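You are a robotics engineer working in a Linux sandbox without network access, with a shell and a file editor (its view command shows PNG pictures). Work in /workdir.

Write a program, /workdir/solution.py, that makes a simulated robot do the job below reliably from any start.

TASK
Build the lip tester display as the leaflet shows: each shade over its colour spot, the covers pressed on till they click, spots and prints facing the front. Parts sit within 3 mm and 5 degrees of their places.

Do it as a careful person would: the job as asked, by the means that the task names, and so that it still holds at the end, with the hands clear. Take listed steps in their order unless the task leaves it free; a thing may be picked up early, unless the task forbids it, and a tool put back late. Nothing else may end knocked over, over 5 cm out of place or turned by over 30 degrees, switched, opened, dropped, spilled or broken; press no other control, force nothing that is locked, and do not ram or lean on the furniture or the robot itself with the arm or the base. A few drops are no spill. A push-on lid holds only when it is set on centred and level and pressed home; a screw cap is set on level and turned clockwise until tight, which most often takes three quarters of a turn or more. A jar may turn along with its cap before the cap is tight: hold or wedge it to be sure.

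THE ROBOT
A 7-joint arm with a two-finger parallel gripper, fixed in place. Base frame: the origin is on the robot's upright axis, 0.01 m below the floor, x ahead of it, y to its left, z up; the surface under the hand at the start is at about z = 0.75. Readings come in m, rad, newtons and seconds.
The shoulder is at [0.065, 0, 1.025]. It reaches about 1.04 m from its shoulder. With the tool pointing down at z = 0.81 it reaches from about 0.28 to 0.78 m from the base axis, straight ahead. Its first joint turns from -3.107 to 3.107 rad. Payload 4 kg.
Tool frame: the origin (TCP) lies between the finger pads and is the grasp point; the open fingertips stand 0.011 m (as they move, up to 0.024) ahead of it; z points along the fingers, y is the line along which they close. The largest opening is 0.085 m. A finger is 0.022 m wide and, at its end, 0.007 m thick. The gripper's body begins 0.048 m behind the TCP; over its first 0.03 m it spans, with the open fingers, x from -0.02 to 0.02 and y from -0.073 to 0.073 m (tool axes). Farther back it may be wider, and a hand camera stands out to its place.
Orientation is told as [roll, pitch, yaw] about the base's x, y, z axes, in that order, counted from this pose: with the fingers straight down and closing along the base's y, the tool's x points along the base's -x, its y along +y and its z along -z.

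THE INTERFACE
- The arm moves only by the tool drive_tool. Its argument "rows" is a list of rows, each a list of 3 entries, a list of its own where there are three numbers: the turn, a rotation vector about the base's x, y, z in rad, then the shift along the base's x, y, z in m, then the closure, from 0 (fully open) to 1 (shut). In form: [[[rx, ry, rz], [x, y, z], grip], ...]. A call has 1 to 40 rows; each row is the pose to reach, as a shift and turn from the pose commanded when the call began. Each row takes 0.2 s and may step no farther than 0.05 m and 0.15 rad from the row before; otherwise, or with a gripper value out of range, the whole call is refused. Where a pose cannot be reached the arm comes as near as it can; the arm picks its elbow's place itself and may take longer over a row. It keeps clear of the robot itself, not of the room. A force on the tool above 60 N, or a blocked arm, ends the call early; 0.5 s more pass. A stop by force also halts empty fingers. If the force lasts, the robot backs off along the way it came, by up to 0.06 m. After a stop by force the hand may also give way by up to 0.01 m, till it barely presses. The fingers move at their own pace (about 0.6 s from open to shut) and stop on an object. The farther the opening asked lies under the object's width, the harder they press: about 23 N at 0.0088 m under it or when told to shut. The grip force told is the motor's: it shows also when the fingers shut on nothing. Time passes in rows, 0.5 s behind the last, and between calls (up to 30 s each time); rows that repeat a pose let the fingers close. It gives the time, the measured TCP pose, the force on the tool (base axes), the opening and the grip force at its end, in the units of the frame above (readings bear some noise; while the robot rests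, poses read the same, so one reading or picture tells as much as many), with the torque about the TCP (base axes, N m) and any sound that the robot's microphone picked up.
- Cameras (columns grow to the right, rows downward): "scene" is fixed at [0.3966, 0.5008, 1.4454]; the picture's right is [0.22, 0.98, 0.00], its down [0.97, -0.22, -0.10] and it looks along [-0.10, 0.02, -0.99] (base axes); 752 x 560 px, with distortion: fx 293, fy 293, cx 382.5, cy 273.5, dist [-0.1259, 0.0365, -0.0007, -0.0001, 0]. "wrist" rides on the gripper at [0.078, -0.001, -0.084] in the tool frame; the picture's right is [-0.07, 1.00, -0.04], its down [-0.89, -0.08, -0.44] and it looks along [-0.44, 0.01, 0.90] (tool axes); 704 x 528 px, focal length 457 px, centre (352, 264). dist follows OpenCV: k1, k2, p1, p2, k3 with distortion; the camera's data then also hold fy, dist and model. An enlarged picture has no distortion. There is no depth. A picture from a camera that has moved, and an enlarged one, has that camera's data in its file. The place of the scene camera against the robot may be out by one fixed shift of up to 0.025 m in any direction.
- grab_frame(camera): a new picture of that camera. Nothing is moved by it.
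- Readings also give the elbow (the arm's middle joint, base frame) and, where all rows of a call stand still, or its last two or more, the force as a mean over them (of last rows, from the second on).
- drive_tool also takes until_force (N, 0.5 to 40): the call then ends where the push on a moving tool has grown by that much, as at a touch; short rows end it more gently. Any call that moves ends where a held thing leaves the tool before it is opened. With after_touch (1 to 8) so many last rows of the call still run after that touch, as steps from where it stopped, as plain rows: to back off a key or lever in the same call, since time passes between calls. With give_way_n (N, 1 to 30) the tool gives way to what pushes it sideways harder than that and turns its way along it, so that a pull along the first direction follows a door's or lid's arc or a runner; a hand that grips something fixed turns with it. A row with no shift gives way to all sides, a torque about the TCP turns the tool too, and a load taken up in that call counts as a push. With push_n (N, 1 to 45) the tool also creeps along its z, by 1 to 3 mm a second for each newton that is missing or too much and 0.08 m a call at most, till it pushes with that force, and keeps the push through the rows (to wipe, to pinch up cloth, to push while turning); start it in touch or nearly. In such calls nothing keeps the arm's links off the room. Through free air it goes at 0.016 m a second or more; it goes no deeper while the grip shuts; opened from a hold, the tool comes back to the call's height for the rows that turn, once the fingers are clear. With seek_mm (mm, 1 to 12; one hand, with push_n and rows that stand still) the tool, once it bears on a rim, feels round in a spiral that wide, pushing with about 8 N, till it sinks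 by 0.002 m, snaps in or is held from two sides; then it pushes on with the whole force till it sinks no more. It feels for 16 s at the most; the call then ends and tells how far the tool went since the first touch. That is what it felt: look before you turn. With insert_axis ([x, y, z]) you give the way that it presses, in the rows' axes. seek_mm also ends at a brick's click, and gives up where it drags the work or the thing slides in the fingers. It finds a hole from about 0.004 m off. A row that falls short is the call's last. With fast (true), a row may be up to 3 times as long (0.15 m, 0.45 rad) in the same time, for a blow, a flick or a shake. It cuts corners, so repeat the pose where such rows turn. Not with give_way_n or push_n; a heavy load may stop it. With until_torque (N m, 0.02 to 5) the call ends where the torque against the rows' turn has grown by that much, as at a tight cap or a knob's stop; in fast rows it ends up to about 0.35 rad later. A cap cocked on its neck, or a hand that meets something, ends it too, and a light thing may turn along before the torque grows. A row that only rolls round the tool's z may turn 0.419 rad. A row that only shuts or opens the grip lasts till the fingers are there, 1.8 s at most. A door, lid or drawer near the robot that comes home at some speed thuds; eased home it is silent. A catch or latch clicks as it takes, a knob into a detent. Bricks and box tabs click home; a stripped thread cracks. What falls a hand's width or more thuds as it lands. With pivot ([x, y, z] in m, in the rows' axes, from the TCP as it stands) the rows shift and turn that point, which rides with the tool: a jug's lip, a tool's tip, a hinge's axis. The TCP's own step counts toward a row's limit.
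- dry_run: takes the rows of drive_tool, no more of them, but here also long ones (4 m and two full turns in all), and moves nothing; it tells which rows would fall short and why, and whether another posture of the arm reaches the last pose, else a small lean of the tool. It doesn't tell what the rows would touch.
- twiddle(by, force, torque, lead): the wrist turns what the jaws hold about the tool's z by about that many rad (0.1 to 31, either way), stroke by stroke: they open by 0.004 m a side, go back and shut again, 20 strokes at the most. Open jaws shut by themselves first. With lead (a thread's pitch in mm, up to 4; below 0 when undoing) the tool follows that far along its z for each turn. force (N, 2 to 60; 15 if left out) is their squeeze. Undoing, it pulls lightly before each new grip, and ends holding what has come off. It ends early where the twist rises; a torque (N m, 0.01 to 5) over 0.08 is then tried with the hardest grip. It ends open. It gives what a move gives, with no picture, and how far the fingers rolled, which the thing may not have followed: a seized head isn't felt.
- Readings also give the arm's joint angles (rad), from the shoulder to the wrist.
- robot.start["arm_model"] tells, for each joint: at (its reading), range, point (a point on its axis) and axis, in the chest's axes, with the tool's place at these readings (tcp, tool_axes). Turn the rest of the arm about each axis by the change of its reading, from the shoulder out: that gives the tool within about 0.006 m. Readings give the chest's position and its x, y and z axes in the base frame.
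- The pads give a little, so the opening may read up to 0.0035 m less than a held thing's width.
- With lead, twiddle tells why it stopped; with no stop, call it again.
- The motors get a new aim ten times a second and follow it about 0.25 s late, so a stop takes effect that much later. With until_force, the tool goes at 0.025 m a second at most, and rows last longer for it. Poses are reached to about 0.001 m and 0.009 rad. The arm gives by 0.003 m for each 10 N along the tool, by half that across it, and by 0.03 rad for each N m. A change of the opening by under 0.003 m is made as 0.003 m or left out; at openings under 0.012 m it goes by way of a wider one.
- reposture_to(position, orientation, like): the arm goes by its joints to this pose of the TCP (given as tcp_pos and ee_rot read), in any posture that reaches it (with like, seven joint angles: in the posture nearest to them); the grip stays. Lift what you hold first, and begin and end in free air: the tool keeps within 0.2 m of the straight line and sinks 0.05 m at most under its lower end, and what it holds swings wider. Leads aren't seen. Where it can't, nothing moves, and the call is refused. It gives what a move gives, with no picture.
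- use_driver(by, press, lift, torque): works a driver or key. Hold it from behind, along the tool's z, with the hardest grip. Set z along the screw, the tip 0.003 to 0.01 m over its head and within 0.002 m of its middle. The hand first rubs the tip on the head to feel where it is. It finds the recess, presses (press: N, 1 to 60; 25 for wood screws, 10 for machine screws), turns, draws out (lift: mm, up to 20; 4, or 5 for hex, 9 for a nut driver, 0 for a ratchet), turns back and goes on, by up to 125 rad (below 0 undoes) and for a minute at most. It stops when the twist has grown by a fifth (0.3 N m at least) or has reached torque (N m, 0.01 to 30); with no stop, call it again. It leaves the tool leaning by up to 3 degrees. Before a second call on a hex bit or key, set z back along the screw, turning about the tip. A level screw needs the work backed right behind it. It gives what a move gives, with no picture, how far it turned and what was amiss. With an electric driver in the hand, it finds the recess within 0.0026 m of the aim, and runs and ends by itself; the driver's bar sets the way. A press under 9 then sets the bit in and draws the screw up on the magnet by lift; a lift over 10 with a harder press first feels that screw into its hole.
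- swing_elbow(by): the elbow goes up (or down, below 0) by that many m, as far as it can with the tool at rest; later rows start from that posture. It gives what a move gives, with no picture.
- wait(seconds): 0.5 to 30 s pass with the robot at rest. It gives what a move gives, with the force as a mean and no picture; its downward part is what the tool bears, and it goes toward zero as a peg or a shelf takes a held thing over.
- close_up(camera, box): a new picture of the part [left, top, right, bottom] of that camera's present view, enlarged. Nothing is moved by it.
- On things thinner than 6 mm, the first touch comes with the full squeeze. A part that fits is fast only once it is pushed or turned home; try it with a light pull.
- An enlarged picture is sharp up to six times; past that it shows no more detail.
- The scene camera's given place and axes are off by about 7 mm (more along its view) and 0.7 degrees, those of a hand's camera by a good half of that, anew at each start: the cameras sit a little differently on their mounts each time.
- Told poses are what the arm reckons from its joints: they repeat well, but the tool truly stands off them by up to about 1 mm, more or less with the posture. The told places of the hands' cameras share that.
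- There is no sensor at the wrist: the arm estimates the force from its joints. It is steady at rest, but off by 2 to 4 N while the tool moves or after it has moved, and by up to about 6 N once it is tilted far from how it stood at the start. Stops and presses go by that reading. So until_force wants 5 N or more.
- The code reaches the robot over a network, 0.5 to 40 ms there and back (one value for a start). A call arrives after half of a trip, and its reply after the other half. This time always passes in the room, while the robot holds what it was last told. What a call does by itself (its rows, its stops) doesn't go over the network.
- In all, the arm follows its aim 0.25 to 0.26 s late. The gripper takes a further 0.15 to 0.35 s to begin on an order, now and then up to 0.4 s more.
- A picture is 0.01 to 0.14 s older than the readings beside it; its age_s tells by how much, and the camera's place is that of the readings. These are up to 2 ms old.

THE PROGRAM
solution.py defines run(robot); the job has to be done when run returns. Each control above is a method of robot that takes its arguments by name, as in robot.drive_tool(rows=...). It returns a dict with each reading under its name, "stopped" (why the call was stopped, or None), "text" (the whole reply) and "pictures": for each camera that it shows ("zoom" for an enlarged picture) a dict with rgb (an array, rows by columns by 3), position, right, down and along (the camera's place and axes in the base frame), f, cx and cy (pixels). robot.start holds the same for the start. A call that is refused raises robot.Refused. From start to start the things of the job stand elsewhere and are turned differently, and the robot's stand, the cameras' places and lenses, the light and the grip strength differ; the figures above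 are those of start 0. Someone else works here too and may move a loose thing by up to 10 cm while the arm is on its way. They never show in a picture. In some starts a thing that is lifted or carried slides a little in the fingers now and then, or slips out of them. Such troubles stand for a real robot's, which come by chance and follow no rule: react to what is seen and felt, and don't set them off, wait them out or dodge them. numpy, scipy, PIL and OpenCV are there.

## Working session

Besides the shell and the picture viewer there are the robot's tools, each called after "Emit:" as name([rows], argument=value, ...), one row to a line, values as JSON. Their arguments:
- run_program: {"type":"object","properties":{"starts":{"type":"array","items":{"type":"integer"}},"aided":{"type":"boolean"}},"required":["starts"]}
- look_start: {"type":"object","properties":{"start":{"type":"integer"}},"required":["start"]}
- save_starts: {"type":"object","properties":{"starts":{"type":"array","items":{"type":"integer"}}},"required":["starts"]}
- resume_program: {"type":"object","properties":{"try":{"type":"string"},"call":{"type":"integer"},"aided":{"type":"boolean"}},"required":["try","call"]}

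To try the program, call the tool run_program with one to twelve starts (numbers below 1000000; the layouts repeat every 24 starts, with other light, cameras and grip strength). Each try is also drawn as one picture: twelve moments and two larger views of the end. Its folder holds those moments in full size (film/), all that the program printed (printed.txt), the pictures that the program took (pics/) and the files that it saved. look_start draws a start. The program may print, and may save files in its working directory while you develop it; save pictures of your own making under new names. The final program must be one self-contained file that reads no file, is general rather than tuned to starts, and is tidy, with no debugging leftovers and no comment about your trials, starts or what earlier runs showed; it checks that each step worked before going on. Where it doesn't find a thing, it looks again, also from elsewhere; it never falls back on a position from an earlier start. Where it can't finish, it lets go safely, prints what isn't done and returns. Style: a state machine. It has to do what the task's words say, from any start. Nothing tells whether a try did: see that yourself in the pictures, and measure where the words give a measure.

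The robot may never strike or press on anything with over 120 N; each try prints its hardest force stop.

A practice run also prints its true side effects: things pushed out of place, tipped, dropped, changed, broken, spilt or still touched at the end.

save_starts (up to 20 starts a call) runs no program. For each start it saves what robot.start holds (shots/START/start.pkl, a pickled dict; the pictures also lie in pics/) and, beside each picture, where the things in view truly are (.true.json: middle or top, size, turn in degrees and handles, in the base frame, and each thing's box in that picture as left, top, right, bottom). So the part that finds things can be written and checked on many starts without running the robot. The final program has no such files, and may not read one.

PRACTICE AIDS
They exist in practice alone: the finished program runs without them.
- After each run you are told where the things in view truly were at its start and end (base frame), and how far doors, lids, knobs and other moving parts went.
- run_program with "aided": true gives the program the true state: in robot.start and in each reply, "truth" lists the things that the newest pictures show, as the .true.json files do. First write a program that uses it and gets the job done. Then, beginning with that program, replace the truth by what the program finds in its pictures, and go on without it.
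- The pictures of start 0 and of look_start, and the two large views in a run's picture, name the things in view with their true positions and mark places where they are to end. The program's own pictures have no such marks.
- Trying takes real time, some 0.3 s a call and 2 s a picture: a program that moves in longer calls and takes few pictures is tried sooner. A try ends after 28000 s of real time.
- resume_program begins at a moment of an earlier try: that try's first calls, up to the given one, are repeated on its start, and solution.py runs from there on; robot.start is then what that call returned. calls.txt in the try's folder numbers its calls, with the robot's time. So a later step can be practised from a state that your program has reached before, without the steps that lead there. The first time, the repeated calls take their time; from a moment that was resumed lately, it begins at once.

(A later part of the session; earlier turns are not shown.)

```bash
cd /workdir && cat src/50_plan.py
```

```text
# ---------------------------------------------------------------- reach and room

SHOULDER = np.array([0.06, 0.0, 1.025])
UPPER_ARM, FOREARM, HAND_LENGTH = 0.421, 0.314, 0.31
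DOWN = np.diag([-1.0, 1.0, -1.0])
LOOSE_HEIGHT = 0.1


def turns(rotvecs):
    return Rotation.from_rotvec(rotvecs).as_matrix()


def stances_of(frames):
    """Tool poses as the wrist's bearing, radius and height from the shoulder, the tool's lean (2) and its twist."""
    wrist = frames[:, :3, 3] - HAND_LENGTH * frames[:, :3, 2] - SHOULDER
    bearing = heading(wrist.T)
    local = turns(-np.outer(bearing, Z)) @ frames[:, :3, :3]
    lean = unit(np.cross(-Z, local[:, :, 2])) * np.arccos(np.clip(-local[:, 2:, 2], -1, 1))
    twist = heading((turns(-lean) @ local)[:, :, 0].T)
    return np.c_[bearing, np.hypot(wrist[:, 0], wrist[:, 1]), wrist[:, 2], lean[:, :2], twist]


def frames_of(stances):
    frames, bearing = np.tile(np.eye(4), (len(stances), 1, 1)), turns(stances[:, :1] * Z)
    frames[:, :3, :3] = bearing @ turns(stances[:, 3:] * [1, 1, 0]) @ turns((stances[:, 5:] + np.pi) * Z) @ DOWN
    frames[:, :3, 3] = (SHOULDER + bearing[:, :, 0] * stances[:, 1:2] + stances[:, 2:3] * Z
                        + HAND_LENGTH * frames[:, :3, 2])
    return frames


def forearms(frames):
    """The wrists' places and the forearms' directions, with the elbow up."""
    wrist = frames[:, :3, 3] - HAND_LENGTH * frames[:, :3, 2]
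    span, out = np.linalg.norm(wrist - SHOULDER, axis=1, keepdims=True), unit(wrist - SHOULDER)
    cosine = np.clip((FOREARM ** 2 + span ** 2 - UPPER_ARM ** 2) / (2 * FOREARM * span), -1, 1)
    return wrist, cosine * out - np.sqrt(1 - cosine ** 2) * unit(Z - out[:, 2:] * out)


def strain(frames):
    """How near to its limits the arm comes at each pose: 0 is at ease, infinity is out of reach."""
    bearing, radius, height, _, _, twist = stances_of(frames).T
    forearm = forearms(frames)[1]
    in_tool = np.einsum('nij,ni->nj', frames[:, :3, :3], forearm)
    sideways = np.c_[-np.sin(bearing), np.cos(bearing), 0 * bearing]
    roll = np.arctan2((frames[:, :3, 2] * sideways).sum(1), (frames[:, :3, 2] * np.cross(sideways, forearm)).sum(1))
    bend = np.arccos(np.clip(in_tool[:, 2], -1, 1))
    last_joint = twist + wrap(heading(in_tool.T) - twist)
    limits = [(np.hypot(radius, height), 0.69, 0.729), (radius, 0.28, 0.2), (height, -0.02, -0.12),
              (np.abs(bearing), 1.45, 1.85), (bend, 1.7, 1.95), (bend, 0.4, 0.12), (np.abs(roll), 0.7, 1.9),
              (np.abs(last_joint), 2.1, 2.8)]
    excess = np.array([np.maximum((value - easy) / (limit - easy), 0) for value, easy, limit in limits])
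    return np.where(excess.max(0) > 1, np.inf, (excess ** 2).sum(0) + 0.05 * np.abs(twist))


class Hand:
    """Points all over the hand at one opening, with the solids that it holds, in the tool frame."""

    def __init__(self, gap, held=()):
        fingers = finger_solids(gap)
        groups = [(fingers[:4], 0.005, 0.0), (fingers[4:], 0.007, 0.001), (HAND_BODY, 0.012, 0.004), (held, 0.008, 0.0)]
        pieces = [(solid, solid.surface(step), margin) for solids, step, margin in groups for solid in solids]
        self.centres = np.array([solid.centre for solid, _, _ in pieces])
        self.radii = np.array([solid.radius + margin for solid, _, margin in pieces])
        self.points = np.vstack([points for _, points, _ in pieces])
        self.piece = np.repeat(np.arange(len(pieces)), [len(points) for _, points, _ in pieces])
        self.margins = np.array([margin for _, _, margin in pieces])[self.piece]

    def lowest(self, frame):
        return apply(frame, self.points)[:, 2].min()

    def room(self, frames, solids, enough):
        """How far hand and forearm keep from the solids at each pose, counted up to what is enough."""
        axes, origins = frames[:, :3, :3].transpose(0, 2, 1), frames[:, None, :3, 3]
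        wrist, forearm = forearms(frames)
        arm = wrist[:, None] - forearm[:, None] * np.linspace(0, 0.25, 6)[:, None]
        balls = np.hstack([arm, self.centres @ axes + origins])
        points, room = self.points @ axes + origins, np.full(len(frames), enough)
        for solid in solids:
            distance = solid.distance(balls)
            room = np.minimum(room, distance[:, :6].min(1) - 0.065)
            near = (distance[:, 6:] - self.radii < room[:, None]) & (room[:, None] > -0.005)
            if near.any():
                which, point = np.nonzero(near[:, self.piece])
                np.minimum.at(room, which, solid.distance(points[which, point]) - self.margins[point])
        return room


empty_hand = lru_cache(64)(Hand)


def rows_along(stances, pace):
    """Poses a row apart through the stances, with a gentle start and end."""
    fine = np.vstack([np.linspace(a, b, 20) for a, b in zip(stances, stances[1:])])
    frames = frames_of(fine)
    steps = [max(np.divide(apart(a, b), (0.044, 0.13))) / pace for a, b in zip(frames, frames[1:])]
    progress = np.r_[0, np.cumsum(steps)]
    count = int(progress[-1]) + 3
    speed = np.minimum(np.minimum(np.arange(count), np.arange(count)[::-1]) + 1, 3)
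    marks = np.cumsum(speed) / speed.sum() * progress[-1]
    return frames_of(np.array([np.interp(marks, progress, column) for column in fine.T]).T)


def raised(stance, height):
    height = min(height, 0.55)
    return np.r_[stance[0], min(stance[1], np.sqrt(0.72 ** 2 - height ** 2)), height, stance[3:]]


def route(start, goal, hand, solids, floor):
    """Stances that lead from one pose to another in reach and clear of everything, or None."""
    frames = np.array([start, goal])
    ends, room = stances_of(frames), hand.room(frames, solids, 0.02)

    def free(way):
        path = rows_along(way, 0.5)
        away = np.linalg.norm(path[:, None, :3, 3] - frames[:, :3, 3], axis=2)
        needed = np.minimum((np.minimum(room - 0.002, 0.01) + 0.05 * away).min(1), 0.018)
        return (np.isfinite(strain(path)[away[:, 0] > 0.02]).all()
                and all((hand.room(path[i::3], solids, 0.02) >= needed[i::3]).all() for i in range(3)))

    def climb(end):
        top = np.r_[min(end[0], 1.4), 0.46, 0.5, 0, 0, np.clip(end[5], -2.6, 2.6)]
        steps = np.random.default_rng(0).normal(size=(80, 6)) * [0.2, 0.08, 0.08, 0.15, 0.2, 0.2]
        exits = (raised(end + step, end[2] + step[2] + 0.08) for step in steps * np.linspace(0, 1.5, 80)[:, None])
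        return next((way for way in ([end, exit_, top] for exit_ in exits) if free(way)), None)

    if np.linalg.norm((start - goal)[:2, 3]) < 0.03 and apart(start, goal)[1] < 0.3 and free(ends):
        return list(ends)
    least = ends[:, 2] + np.maximum([floor + LOOSE_HEIGHT - hand.lowest(frame) for frame in frames], 0)
    for height in np.arange(min(least.min(), 0.5), 0.56, 0.04):
        way = [ends[0], *[raised(end, max(own, height)) for end, own in zip(ends, least)], ends[1]]
        if free(way):
            return way
    up = climb(ends[0])
    down = up and climb(ends[1])
    return down and up + down[::-1]


# ---------------------------------------------------------------- grasps

HOVER = 0.055
SPINS = np.array([pose(axes=turn(Z * angle)) for angle in np.radians(np.arange(0, 360, 15))])
TILTS = np.radians([0] + [side * tilt for tilt in (5, 10, 16, 24, 32, 40, 48, 56, 64) for side in (-1, 1)])

# Where a kind may be held: the closing axis, the width, places (x, y), heights of the fingertips' lowest corner
# (the best first) and a cost.
HOLDS = {
    PANEL: [(Y, 47, [(0, 21.5)], (52, 60), 0.0), (X, 8, [(0, 18)], (54, 64), 0.1)],
    HEADER: [(Y, 5, [(x, 0) for x in (0, -25, 25, -50, 50)], (170, 180), 0.0)],
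    STRIP: [(Y, 4, [(x, 0) for x in (0, -20, 20, -40, 40, -48, -54, -59)], (24, 27, 30), 0.0)],
    LIPSTICK: [(Y, 21, [(0, 0)], (16, 18.5, 21, 5), 0.0)],
    GLOSS: [(Y, 18, [(0, 0)], (52, 62, 36), 0.0)],
    COVER: [(Y, 21, [(0, 0)], (24, 31, 14), 0.0)],
    CUP: [(Y, 28, [(0, 0)], (28, 34, 40, 14), 0.0)],
    **{bar: [(Y, 38, [(x, 0) for x in (0, -20, 20, -40, 40, -60, 60)], (3.5,), 0.0)] for bar in BARS},
}

# A pose of the tool in a part's frame, the part's width there and how awkward it is.
Grip = namedtuple('Grip', 'frame width cost')


def tilted_tool(closing, tilt):
    ahead = turn(closing * tilt) @ -Z
    return np.c_[np.cross(closing, ahead), closing, ahead]


def grips_on(part):
    bites, tilts = (0.006,) if part.kind in BARS else (0.01,), TILTS
    if not part.upright:
        bites, tilts = (0.008, 0.004, 0.0), np.r_[TILTS, np.radians([-110, -90, -75, 75, 90, 110])]
    for axis, width, places, lows, cost in HOLDS[part.kind]:
        width, sides = width * MM * part.scale, (1,) if part.kind.tubes else (1, -1)
        for place, (rank, low), tilt, side, bite in itertools.product(places, enumerate(lows), tilts, sides, bites):
            axes = tilted_tool(axis * side, tilt)
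            pad = np.r_[place, low] * MM * part.scale + Z * (bite * np.cos(tilt) + 0.011 * abs(np.sin(tilt)))
            slant = abs(tilt) if part.upright else abs(abs(tilt) - np.pi / 2) / 2
            yield Grip(pose(pad - axes[:, 2] * (tip_reach(width) - bite), axes), width,
                       cost + 0.2 * rank + slant + slant ** 2 + (place[0] / 50) ** 2 + 40 * (bites[0] - bite))


def ease(frames):
    """The strain of going straight down to each pose."""
    return np.maximum(strain(frames), strain(pose(Z * HOVER) @ frames))


def pose_costs(frames, hand, solids):
    """How awkward it is to go straight down to each pose; infinite where it cannot be done."""
    costs = ease(frames)
    reached = np.isfinite(costs)
    if reached.any():
        room = hand.room(frames[reached], solids, 0.003)
        around = hand.room(pose(Z * 0.008) @ frames[reached], solids, 0.01)
        costs[reached] += np.where(room < 0.0008, np.inf, (1 - room / 0.003) ** 2 + (1 - around / 0.01) ** 2)
    return costs


def spun(kind, frame):
    """The poses of a part that come to the same: a round one may be turned about its axis."""
    return frame @ (SPINS if kind.tubes else SPINS[:1])


def releases(part, seat):
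    """The poses in which a part may be let go at a seat. The strip may lean in its slot's mouth and slide home."""
    leaning = [seat @ pose(Z * 0.011 * part.scale, turn(X * lean)) for lean in (0.13, 0.16, 0.19) if part.kind is STRIP]
    return np.array([*spun(part.kind, seat), *leaning])


def opening_at(frame, width, solids):
    """The widest opening about a part at which the fingers keep clear."""
    gaps = [width + extra for extra in (0.016, 0.012, 0.009, 0.006)]
    rooms = [empty_hand(gap).room(shifted(frame, Z * 0.002)[None], solids, 0.004)[0] for gap in gaps]
    return next(gap for gap, room in zip(gaps, rooms) if room >= min(max(rooms) - 0.0003, (gap - width) / 3))


Transfer = namedtuple('Transfer', 'cost part grip pick release')


def hand_with(part, grip):
    return Hand(grip.width, part.at(inverse(grip.frame)).solids())


def plan_release(part, grip, seat, solids):
    """The cost and pose of the best way to let a part go at a seat."""
    frames = releases(part, seat)
    costs = pose_costs(frames @ grip.frame, empty_hand(grip.width + 0.006), solids)
    costs += 20 * (1 - frames[:, :3, 2] @ seat[:3, 2])
    return costs.min(), frames[costs.argmin()]


def plan_transfer(part, seat, solids, floor):
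    """The least awkward transfer of a part to a seat among the solids, or None."""
    grips, found = list(grips_on(part)), []
    bounds = np.array([grip.cost for grip in grips])
    for frames in (spun(part.kind, part.frame), releases(part, seat)):
        bounds += ease(np.vstack([frames @ grip.frame for grip in grips])).reshape(len(grips), -1).min(1)
    for index in np.argsort(bounds):
        if bounds[index] >= min([transfer.cost + 0.2 for transfer in found], default=np.inf):
            break
        grip = grips[index]
        picks, hand = spun(part.kind, part.frame) @ grip.frame, empty_hand(grip.width + 0.006)
        if hand.room(picks[:1], part.solids(), 0.003)[0] > 0.001:
            costs = pose_costs(picks, hand, solids)
            cost, release = plan_release(part, grip, seat, solids) if np.isfinite(costs).any() else (np.inf, None)
            if np.isfinite(cost):
                found.append(Transfer(grip.cost + costs.min() + cost, part, grip, picks[costs.argmin()], release))
    for transfer in sorted(found, key=lambda transfer: transfer.cost)[:6]:
        ends = pose(Z * HOVER) @ [transfer.pick, transfer.release @ transfer.grip.frame]
        if route(*ends, hand_with(part, transfer.grip), solids, floor):
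            return transfer
    return None
```

```bash
cd /workdir && cat src/70_scout.py src/80_job.py
```

```text
# ---------------------------------------------------------------- looking about

TABLE_HEIGHT = 0.745
WORK_AREA = (-0.25, -0.45), (1.0, 1.0)
SURVEY_RINGS = (0.46, (80, 50, 20, -10, -35)), (0.72, (-25, -3, 19, 41, 63, 85))
STOCK = {CUP: 1, GLOSS: 4, LIPSTICK: 4, COVER: 4}


class Scout:
    """Carries the wrist camera about and keeps the scene up to date."""

    def __init__(self, arm):
        self.arm, self.scene, self.mount, self.held = arm, None, np.eye(4), None
        self.lens = View(arm.robot.grab_frame(camera='wrist')['pictures']['wrist'], self.mount)
        self.camera = inverse(arm.frame) @ self.lens.told
        self.views = []

    def hand(self):
        held = self.held.at(inverse(self.arm.frame) @ self.held.frame).solids() if self.held else ()
        return Hand(max(self.arm.gap, self.arm.opening), held)

    def way_to(self, goal):
        if self.scene is None:
            return route(self.arm.frame, goal, self.hand(), [], TABLE_HEIGHT)
        return route(self.arm.frame, goal, self.hand(), self.scene.obstacles([self.held]), self.scene.floor)

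    def travel(self, goal):
        """Moves through free air, with whatever is held."""
        for attempt in range(3):
            way, start = self.way_to(goal), self.arm.frame
            if way is None:
                raise Trouble('there is no free way')
            gap = self.arm.gap
            arrived = self.arm.follow(way, 0.8 if self.held or attempt else 1.0)
            if self.held:
                self.held.frame = self.arm.frame @ inverse(start) @ self.held.frame
                if self.arm.gap < gap / 2:
                    raise Trouble(f'the {self.held.kind.name} slipped out of the fingers')
            if arrived:
                return
            if attempt and not self.held:
                self.arm.unwind()
        raise Trouble('the arm does not get there')

    def snap(self, points=None):
        """A picture from where the hand is, enlarged about the points if any are given."""
        if points is None:
            picture = self.arm.robot.grab_frame(camera='wrist')['pictures']['wrist']
        else:
            self.lens.told = self.arm.frame @ self.camera
            pixels, size = self.lens.project(points), self.lens.size
            half = size * np.clip(((np.ptp(pixels, axis=0) + 90) / size).max(), 0.4, 1) / 2
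            middle = np.clip((pixels.min(0) + pixels.max(0)) / 2, half, size - half)
            corners = np.r_[middle - half, middle + half].round(2).tolist()
            picture = self.arm.robot.close_up(camera='wrist', box=corners)['pictures']['zoom']
        view = View(picture, self.mount, [solid.moved(self.arm.frame) for solid in finger_solids(self.arm.gap)])
        return view

    def aimed(self, eye, target):
        """The tool pose that puts the camera at the eye with the target in view, leaning no more than it must."""
        outward = level(heading(target - SHOULDER))
        along = unit(target - eye)
        relief = swing(along, -Z - 0.2 * outward)
        along = turn(relief * min(1, 0.2 / (np.linalg.norm(relief) + 1e-9))) @ along
        down = unit(np.cross(along, np.cross(outward, Z)))
        return pose(eye, np.c_[np.cross(down, along), down, along]) @ inverse(self.camera)

    def look_at(self, points, earlier=(), slant=0.5, facing=None, but=(), headroom=0.11):
        """Takes a picture of the points from a new side, about this slant off the vertical. None if it cannot."""
        target, solids = points.mean(0), self.scene.obstacles([self.held])
        nearest = max(0.24, 2.3 * np.linalg.norm(points - target, axis=1).max())
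        sides = np.array([Z] + [level(bearing) * np.sin(tilt) + Z * np.cos(tilt)
                                for tilt in (0.25, 0.45, 0.65, 0.85) for bearing in np.radians(np.arange(0, 360, 24))])
        merits = -np.abs(np.arccos(sides[:, 2]) - slant)
        if earlier:
            known = unit([view.eye - target for view in earlier])
            merits += 2 * np.minimum(np.arccos(np.clip(sides @ known.T, -1, 1)).min(1), 0.7)
        if facing is not None:
            merits += np.where(sides @ facing > 0.3, 2 * sides @ facing, -np.inf)
        extras = np.repeat([0, 0.08, 0.17], len(sides))
        eyes = target + np.tile(sides, (3, 1)) * (nearest + extras[:, None])
        frames = np.array([self.aimed(eye, target) for eye in eyes])
        merits = np.tile(merits, 3) - 2 * extras - strain(frames)
        merits -= 0.5 * np.linalg.norm((frames - self.arm.frame)[:, :3, 3], axis=1)
        merits[frames[:, 2, 3] < self.scene.floor + headroom] = -np.inf
        hiding = [(self.scene.obstacles([self.held, *but])[:-1], 0.002)]
        for index in np.nonzero(np.isfinite(merits))[0]:
            merits[index] += 4 * in_sight(points[::len(points) // 30 + 1], eyes[index], hiding).mean()
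        hand = self.hand()
        for index in np.argsort(-merits)[:min(60, np.isfinite(merits).sum())]:
            if hand.room(frames[[index]], solids, 0.03)[0] >= 0.03 and self.way_to(frames[index]):
                self.travel(frames[index])
                return self.snap(points)
        return None

    def look_round(self, points, slants, **options):
        views = []
        for slant in slants:
            views += filter(None, [self.look_at(points, views, slant, **options)])
        return views

    def look_over(self, place, radius, slants):
        """Pictures of a patch of the table."""
        ring = [np.r_[place[:2], self.scene.floor + 0.03] + radius * level(angle) for angle in np.arange(12) * np.pi / 6]
        return self.look_round(np.array(ring), slants)

    def survey(self, offset=0.0):
        """Pictures of the whole table from high above."""
        views = []
        for radius, bearings in SURVEY_RINGS:
            for bearing in np.radians(bearings) - offset:
                outward = level(bearing)
                eye = np.r_[SHOULDER[:2], TABLE_HEIGHT + 0.455] + radius * outward
                self.travel(pose(eye, np.c_[np.cross(outward, Z), -outward, -Z]) @ inverse(self.camera))
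                views.append(self.snap())
        return views

    # ---- checking what is known

    def refit(self, part, views, slack=0.003):
        """A copy of the part fitted to the views."""
        lying = not part.upright and len(views) > 1
        ways = resting(part, slack, slack, 0.1) if lying else resting(part, slack)
        return fit(part.at(part.frame), views, ways, self.scene.solids([part]), reach=slack)

    def inspect(self, part):
        """Looks closely at a part, corrects its place and tells whether it is there."""
        views = self.look_round(part.skin(), (0.55, 0.55) if part.upright else (0.5, 0.5, 0.3),
                                but=self.scene.group(part))
        if not part.upright and part.kind in (COVER, GLOSS):
            part.frame = self.refit(part, views, 0.004).frame
            top_up(part, views, self.scene.solids([part]))
        fitted = self.refit(part, views, 0.004)
        part.match, part.views = fitted.match, views
        if part.match > FOUND:
            self.scene.move(part, fitted.frame)
        return part.match > FOUND

    def look_at_face(self, part, reading):
        """Reads a part's front and back from the pictures at hand, and from new ones until a reading tells."""
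        sides = [part.at(part.seat(0, 0, 0, yaw)) for yaw in (0, np.pi)]
        for side in sorted(sides, key=lambda s: s.frame[:3, 1] @ (SHOULDER - s.centre)):
            half = part.kind.solids[0].half / MM
            points = np.array([side.point(x * half[0], -half[1], z * half[2]) for x in (-1, -0.5, 0, 0.5, 1) for z in (1.2, 2)])
            view = self.look_at(points, slant=0.8, facing=-side.frame[:3, 1], but=[part])
            yield side.frame, view and reading(side, [view], self.scene.solids([part]))

    def study(self, part):
        """Finds out which way round a part stands, or its shade."""
        solids = self.scene.solids([part])
        if part.kind in (LIPSTICK, GLOSS):
            part.colour = side_colour(part, part.views, solids, *((6, 24) if part.kind is LIPSTICK else (18, 46)))
        elif part.kind is PANEL:
            sides = [fit(part.at(part.seat(0, 0, 0, yaw)), part.views, resting(part, 0.001), solids, 0.002)
                     for yaw in (0, np.pi)]
            part.frame = max(sides, key=lambda side: side.match).frame
        elif part.kind in BARS:
            for frame, spots in self.look_at_face(part, spot_colours):
                if spots is not None:
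                    part.frame, part.colour = frame @ pose(axes=turn(Z * np.pi * (not spots))), spots
                if spots:
                    break
        elif part.kind in (HEADER, STRIP):
            for frame, contrast in self.look_at_face(part, print_contrast):
                if contrast is not None:
                    part.frame, part.colour = frame @ pose(axes=turn(Z * np.pi * (contrast < 0.085))), contrast
                    break

    # ---- finding things

    def find_base(self):
        """Finds the base, and by it the table's height, the size of the kit and how the camera sits."""
        chart, yaws = Chart(self.views, *WORK_AREA, 0.004), np.radians(np.arange(0, 360, 3))
        base = max((chart.search(Part(BASE, pose(Z * TABLE_HEIGHT), scale), yaws, 1)[0]
                    for scale in (0.94, 0.98, 1.02, 1.06)), key=lambda part: part.match)
        ways = resting(base, 0.01, 0.01)
        sides = [fit(base.at(base.seat(0, 0, 0, yaw)), self.views, ways, reach=0.008, sizing=0.03) for yaw in (0, np.pi)]
        self.scene = Scene(sides[0])
        views = self.views + self.look_round(base.skin(), (0.0, 0.65, 0.65, 0.65), but=sides, headroom=0.27)
        trials = []
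        for side in sides:
            self.mount[:] = np.eye(4)
            for reach in (0.012, 0.003):
                fit(side, views, ways, reach=reach, sizing=0.03, mounting=1)
            trials.append((side, self.mount.copy()))
        base, self.mount[:] = max(trials, key=lambda trial: trial[0].match)
        if base.match < 0.65:
            raise Trouble('the display base was not found')
        self.scene, self.views, base.views = Scene(base), views, views

    def calibrate(self):
        """Refines the camera's mount with near pictures of the base."""
        base = self.scene.base
        base.views = base.views + self.look_round((base.skin() + base.centre) / 2, (0.0, 0.6, 0.6), but=[base])
        fit(base, base.views, resting(base, 0.01, 0.01), self.scene.solids([base]), 0.003, sizing=0.03, mounting=1)

    def find_holder(self, kind, model, chart):
        for candidate in self.scene.candidates(model, chart, STANDING, [self.scene.floor], 4)[:1]:
            return self.scene.add(Part(kind, candidate.frame, self.scene.scale))
        raise Trouble(f'the {kind.name} was not found')

    def find_large(self):
        """Finds the rack with what stands in it, the tray and the bars."""
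        scene, chart = self.scene, Chart(self.views, *WORK_AREA, 0.004)
        for guess in scene.candidates(FULL_RACK, chart, STANDING, [scene.floor], 4):
            extent = np.vstack([guess.skin(), guess.skin() + Z * 0.15])
            views = self.look_round(extent, (0.5, 0.6), headroom=0.27)
            near = Chart(self.views + views, guess.centre - 0.2, guess.centre + 0.2, 0.003)
            found = scene.candidates(FULL_RACK, near, STANDING, [scene.floor], 3)
            if found and found[0].match > 0.68:
                break
        else:
            raise Trouble('the rack was not found')
        rack = scene.add(Part(RACK, found[0].frame, scene.scale))
        for kind, y, yaw in RACK_SLOTS:
            scene.add(Part(kind, rack.seat(0, y, 5, yaw), scene.scale), rack).views = near.views
        self.views = near.views
        if not scene.adopt(scene.candidates(TRAY, chart, STANDING, [scene.floor], 3), 1):
            raise Trouble('the tray was not found')
        bars = scene.adopt(scene.candidates(LIPSTICK_BAR, chart, STANDING, [scene.floor], 3)
                           + scene.candidates(GLOSS_BAR, chart, STANDING, [scene.floor], 3), 2)
        scene.clutter = clutter_in(self.views, scene.solids(), scene.floor)
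        for part in bars:
            self.inspect(part)
        for part in bars + scene.group(rack):
            self.study(part)

    def find_small(self, kind, views, low, high, lying):
        """Searches the views for missing things of a kind, and looks closely at each that seems to be one."""
        scene, chart = self.scene, Chart(views, low, high, 0.002)
        heights = [scene.floor + 0.005 * scene.scale] if kind is GLOSS else scene.surfaces() if lying else [scene.floor]
        found = scene.candidates(kind, chart, STANDING, heights, 100 if kind is LIPSTICK and not lying else 15)
        if lying:
            found += scene.candidates(kind, chart, LYING, scene.surfaces(), 15)
        looks = 0
        for part in sorted(found, key=lambda part: -part.match):
            if len(scene.all(kind)) < STOCK[kind] and part.match > 0.35 and looks < 8 and not scene.taken(part, scene.solids()):
                looks += 1
                if self.inspect(scene.add(part)):
                    self.study(part)
                else:
                    scene.parts.remove(part)
# ---------------------------------------------------------------- the job

class Seat:
    """A place of the display: what belongs there, on which other seat's part, where, and how deep it goes in."""

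    def __init__(self, kind, below, place, depth, spot=None):
        self.kind, self.below, self.place, self.depth, self.spot = kind, below, place, depth * MM, spot
        self.part = None

    @property
    def frame(self):
        return self.below.part.seat(*self.place)


def leaflet(base):
    """The seats, step by step."""
    ground = Seat(BASE, None, None, 0)
    ground.part = base
    low, high = Seat(LIPSTICK_BAR, ground, (0, -15, 44), 12), Seat(GLOSS_BAR, ground, (0, 31.5, 84), 12)
    lipsticks, glosses = ([Seat(kind, bar, (x, 0, 5), 13, spot) for spot, x in enumerate(POCKETS)]
                          for kind, bar in ((LIPSTICK, low), (GLOSS, high)))
    return [[Seat(PANEL, ground, (x, 10, 8), 16) for x in (-95, 95)], [low], [high], lipsticks, glosses,
            [Seat(COVER, lipstick, (0, 0, 28), 22) for lipstick in lipsticks],
            [Seat(CUP, ground, (61.6, -54.6, 8), 16)], [Seat(STRIP, ground, (-40, -61.3, 8), 16)],
            [Seat(HEADER, ground, (0, 67, 8), 16)]]


class Job:
    """The state machine. Each state is a method that returns the next one."""

    def __init__(self, robot):
        self.arm = Arm(robot)
        self.scout = Scout(self.arm)
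        self.scene = self.steps = self.seat = self.transfer = None

    def run(self):
        state = self.survey
        while state:
            state = state()

    def survey(self):
        scout = self.scout
        self.arm.unwind()
        scout.views = scout.survey()
        scout.find_base()
        scout.find_large()
        self.scene, self.steps = scout.scene, leaflet(scout.scene.base)
        tray = self.scene.all(TRAY)[0]
        scout.views += scout.look_over(tray.centre, 0.15, (0.0, 0.5, 0.5))
        for kind in (GLOSS, COVER):
            scout.find_small(kind, scout.views, tray.centre - 0.22, tray.centre + 0.22, kind is COVER)
        for kind in (CUP, LIPSTICK):
            scout.find_small(kind, scout.views, *WORK_AREA, False)
        return self.choose

    def choose(self):
        step = next((step for step in self.steps if not all(seat.part for seat in step)), None)
        if step is None:
            return self.finish
        seats = [seat for seat in step if not seat.part]
        loose = [part for part in self.scene.all(seats[0].kind) if part not in [seat.part for seat in step]]
        pairs = list(itertools.product(seats, loose))
        if seats[0].spot is not None:
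            spots = tint([seat.below.part.colour[seat.spot] for seat in seats])
            unlike = ((spots[:, None] - tint([part.colour for part in loose])) ** 2).sum(2)
            pairs = [(seats[i], loose[j]) for i, j in zip(*linear_sum_assignment(unlike))]
        for seat in sorted(seats, key=lambda seat: -np.linalg.norm(seat.frame[:3, 3] - SHOULDER)):
            plans = [plan_transfer(part, seat.frame, self.scene.obstacles([part]), self.scene.floor)
                     for other, part in pairs if other is seat]
            if any(plans):
                self.seat, self.transfer = seat, min(filter(None, plans), key=lambda plan: plan.cost)
                return self.approach
        raise Trouble(f'no way to bring the {seats[0].kind.name} to its place')

    def approach(self):
        """Hovers over the part and makes sure of its place."""
        _, part, grip, pick, _ = self.transfer
        self.arm.opening = opening_at(pick, grip.width, self.scene.obstacles([part]))
        self.scout.travel(shifted(pick, Z * HOVER))
        view = self.scout.snap()
        if self.scout.refit(part, [view]).match < 0.4:
            raise Trouble(f'the {part.kind.name} is not where it was')
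        frame = self.scout.refit(part, part.views + [view], 0.002).frame
        self.transfer = self.transfer._replace(pick=frame @ inverse(part.frame) @ pick)
        part.frame = frame
        return self.pick

    def pick(self):
        _, part, grip, pick, _ = self.transfer
        self.arm.line_to(shifted(pick, Z * HOVER), 0.005)
        self.arm.line_to(pick, 0.005, until_force=8)
        if apart(self.arm.frame, pick)[0] > 0.003:
            raise Trouble(f'the fingers met something beside the {part.kind.name}')
        self.arm.open_to(0)
        if not -0.004 < self.arm.gap - grip.width < 0.0025 or self.arm.gap < 0.001:
            raise Trouble(f'the fingers did not close on the {part.kind.name}')
        self.scout.held, part.holder = part, None
        self.arm.line_to(shifted(pick, Z * HOVER), 0.008)
        part.frame = self.arm.frame @ inverse(grip.frame)
        return self.carry

    def carry(self):
        _, part, grip, _, release = self.transfer
        self.scout.travel(shifted(release @ grip.frame, Z * HOVER))
        return self.align

    def align(self):
        """Looks at the part in the fingers and at its seat."""
        _, part, grip, _, release = self.transfer
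        view, tool, holder = self.scout.snap(), self.arm.frame, self.seat.below.part
        in_hand = fit(part.at(part.frame), [view], freedom(tool[:3, :3].T * [[0.003], [0.0002], [0.003]], [tool[:3, 1] * 0.1]))
        seen = self.scout.refit(holder, [view], 0.002)
        self.debug(in_hand, seen)
        return self.insert

    def insert(self):
        _, part, grip, _, release = self.transfer
        home, leaning = release @ grip.frame, between(release[:3, 2], self.seat.frame[:3, 2]) > 0.05
        depth = 0.005 if leaning else self.seat.depth * part.scale
        self.arm.line_to(shifted(home, Z * (HOVER - 0.005)), 0.005)
        if self.arm.line_to(shifted(home, Z * (depth + 0.004)), 0.005, until_force=8):
            self.arm.line_to(shifted(home, -Z * (0 if leaning else 0.009)), 0.002, until_force=10)
        self.debug_height('down', home)
        if (self.arm.frame - home)[2, 3] > (0.006 if part.kind is COVER else 0.003) and not leaning:
            self.arm.seek()
            self.debug_height('seek', home)
        return self.release

    def release(self):
        _, part, grip, _, release = self.transfer
        self.arm.open_to(min(grip.width + 0.009, opening_at(self.arm.frame, grip.width, self.scene.obstacles([part]))))
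        self.scout.held = None
        part.frame, part.holder, self.seat.part = self.seat.frame, self.seat.below.part, part
        self.arm.shift(Z * HOVER, 0.012)
        return self.check

    def check(self):
        part = self.seat.part
        part.views = [self.scout.snap()]
        self.scout.refit(part, part.views, 0.002)
        return self.press if part.kind is COVER else self.choose

    def press(self):
        """Presses a cover home with the shut fingertips."""
        cover, arm = self.seat.part, self.arm
        frames = []
        for tilt in (0, -0.1, 0.1, -0.2, 0.2, -0.3, 0.3):
            axes = tilted_tool(Y, tilt)
            corner = np.array([-0.009 * np.sign(round(axes[2, 0], 6)), 0, tip_reach(0)])
            frames.extend(pose(cover.point(0, 0, 45.5)) @ SPINS @ pose(-axes @ corner, axes))
        frames = np.array(frames)
        costs = pose_costs(frames, empty_hand(0), self.scene.obstacles([cover, cover.holder])) + 30 * (1 + frames[:, 2, 2])
        top = frames[costs.argmin()]
        arm.open_to(0)
        self.scout.travel(shifted(top, Z * 0.02))
        arm.sounds.clear()
        rest = arm.force[2]
        arm.line_to(shifted(top, -Z * 0.006), 0.003, until_force=8)
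        self.debug_height('touch', top)
        pressed = 0.0
        while not arm.sounds and arm.force[2] - rest < 45 and pressed < 0.04:
            arm.shift(-Z * 0.004, 0.0021)
            pressed += 0.004
        self.debug_height(f'pressed {pressed} {arm.sounds}', top)
        arm.shift(Z * (pressed + 0.03), 0.008)
        return self.choose

    def finish(self):
        self.scout.travel(frames_of(np.array([[0.7, 0.45, 0.4, 0, 0, 0]]))[0])


def run(robot):
    Job(robot).run()
```

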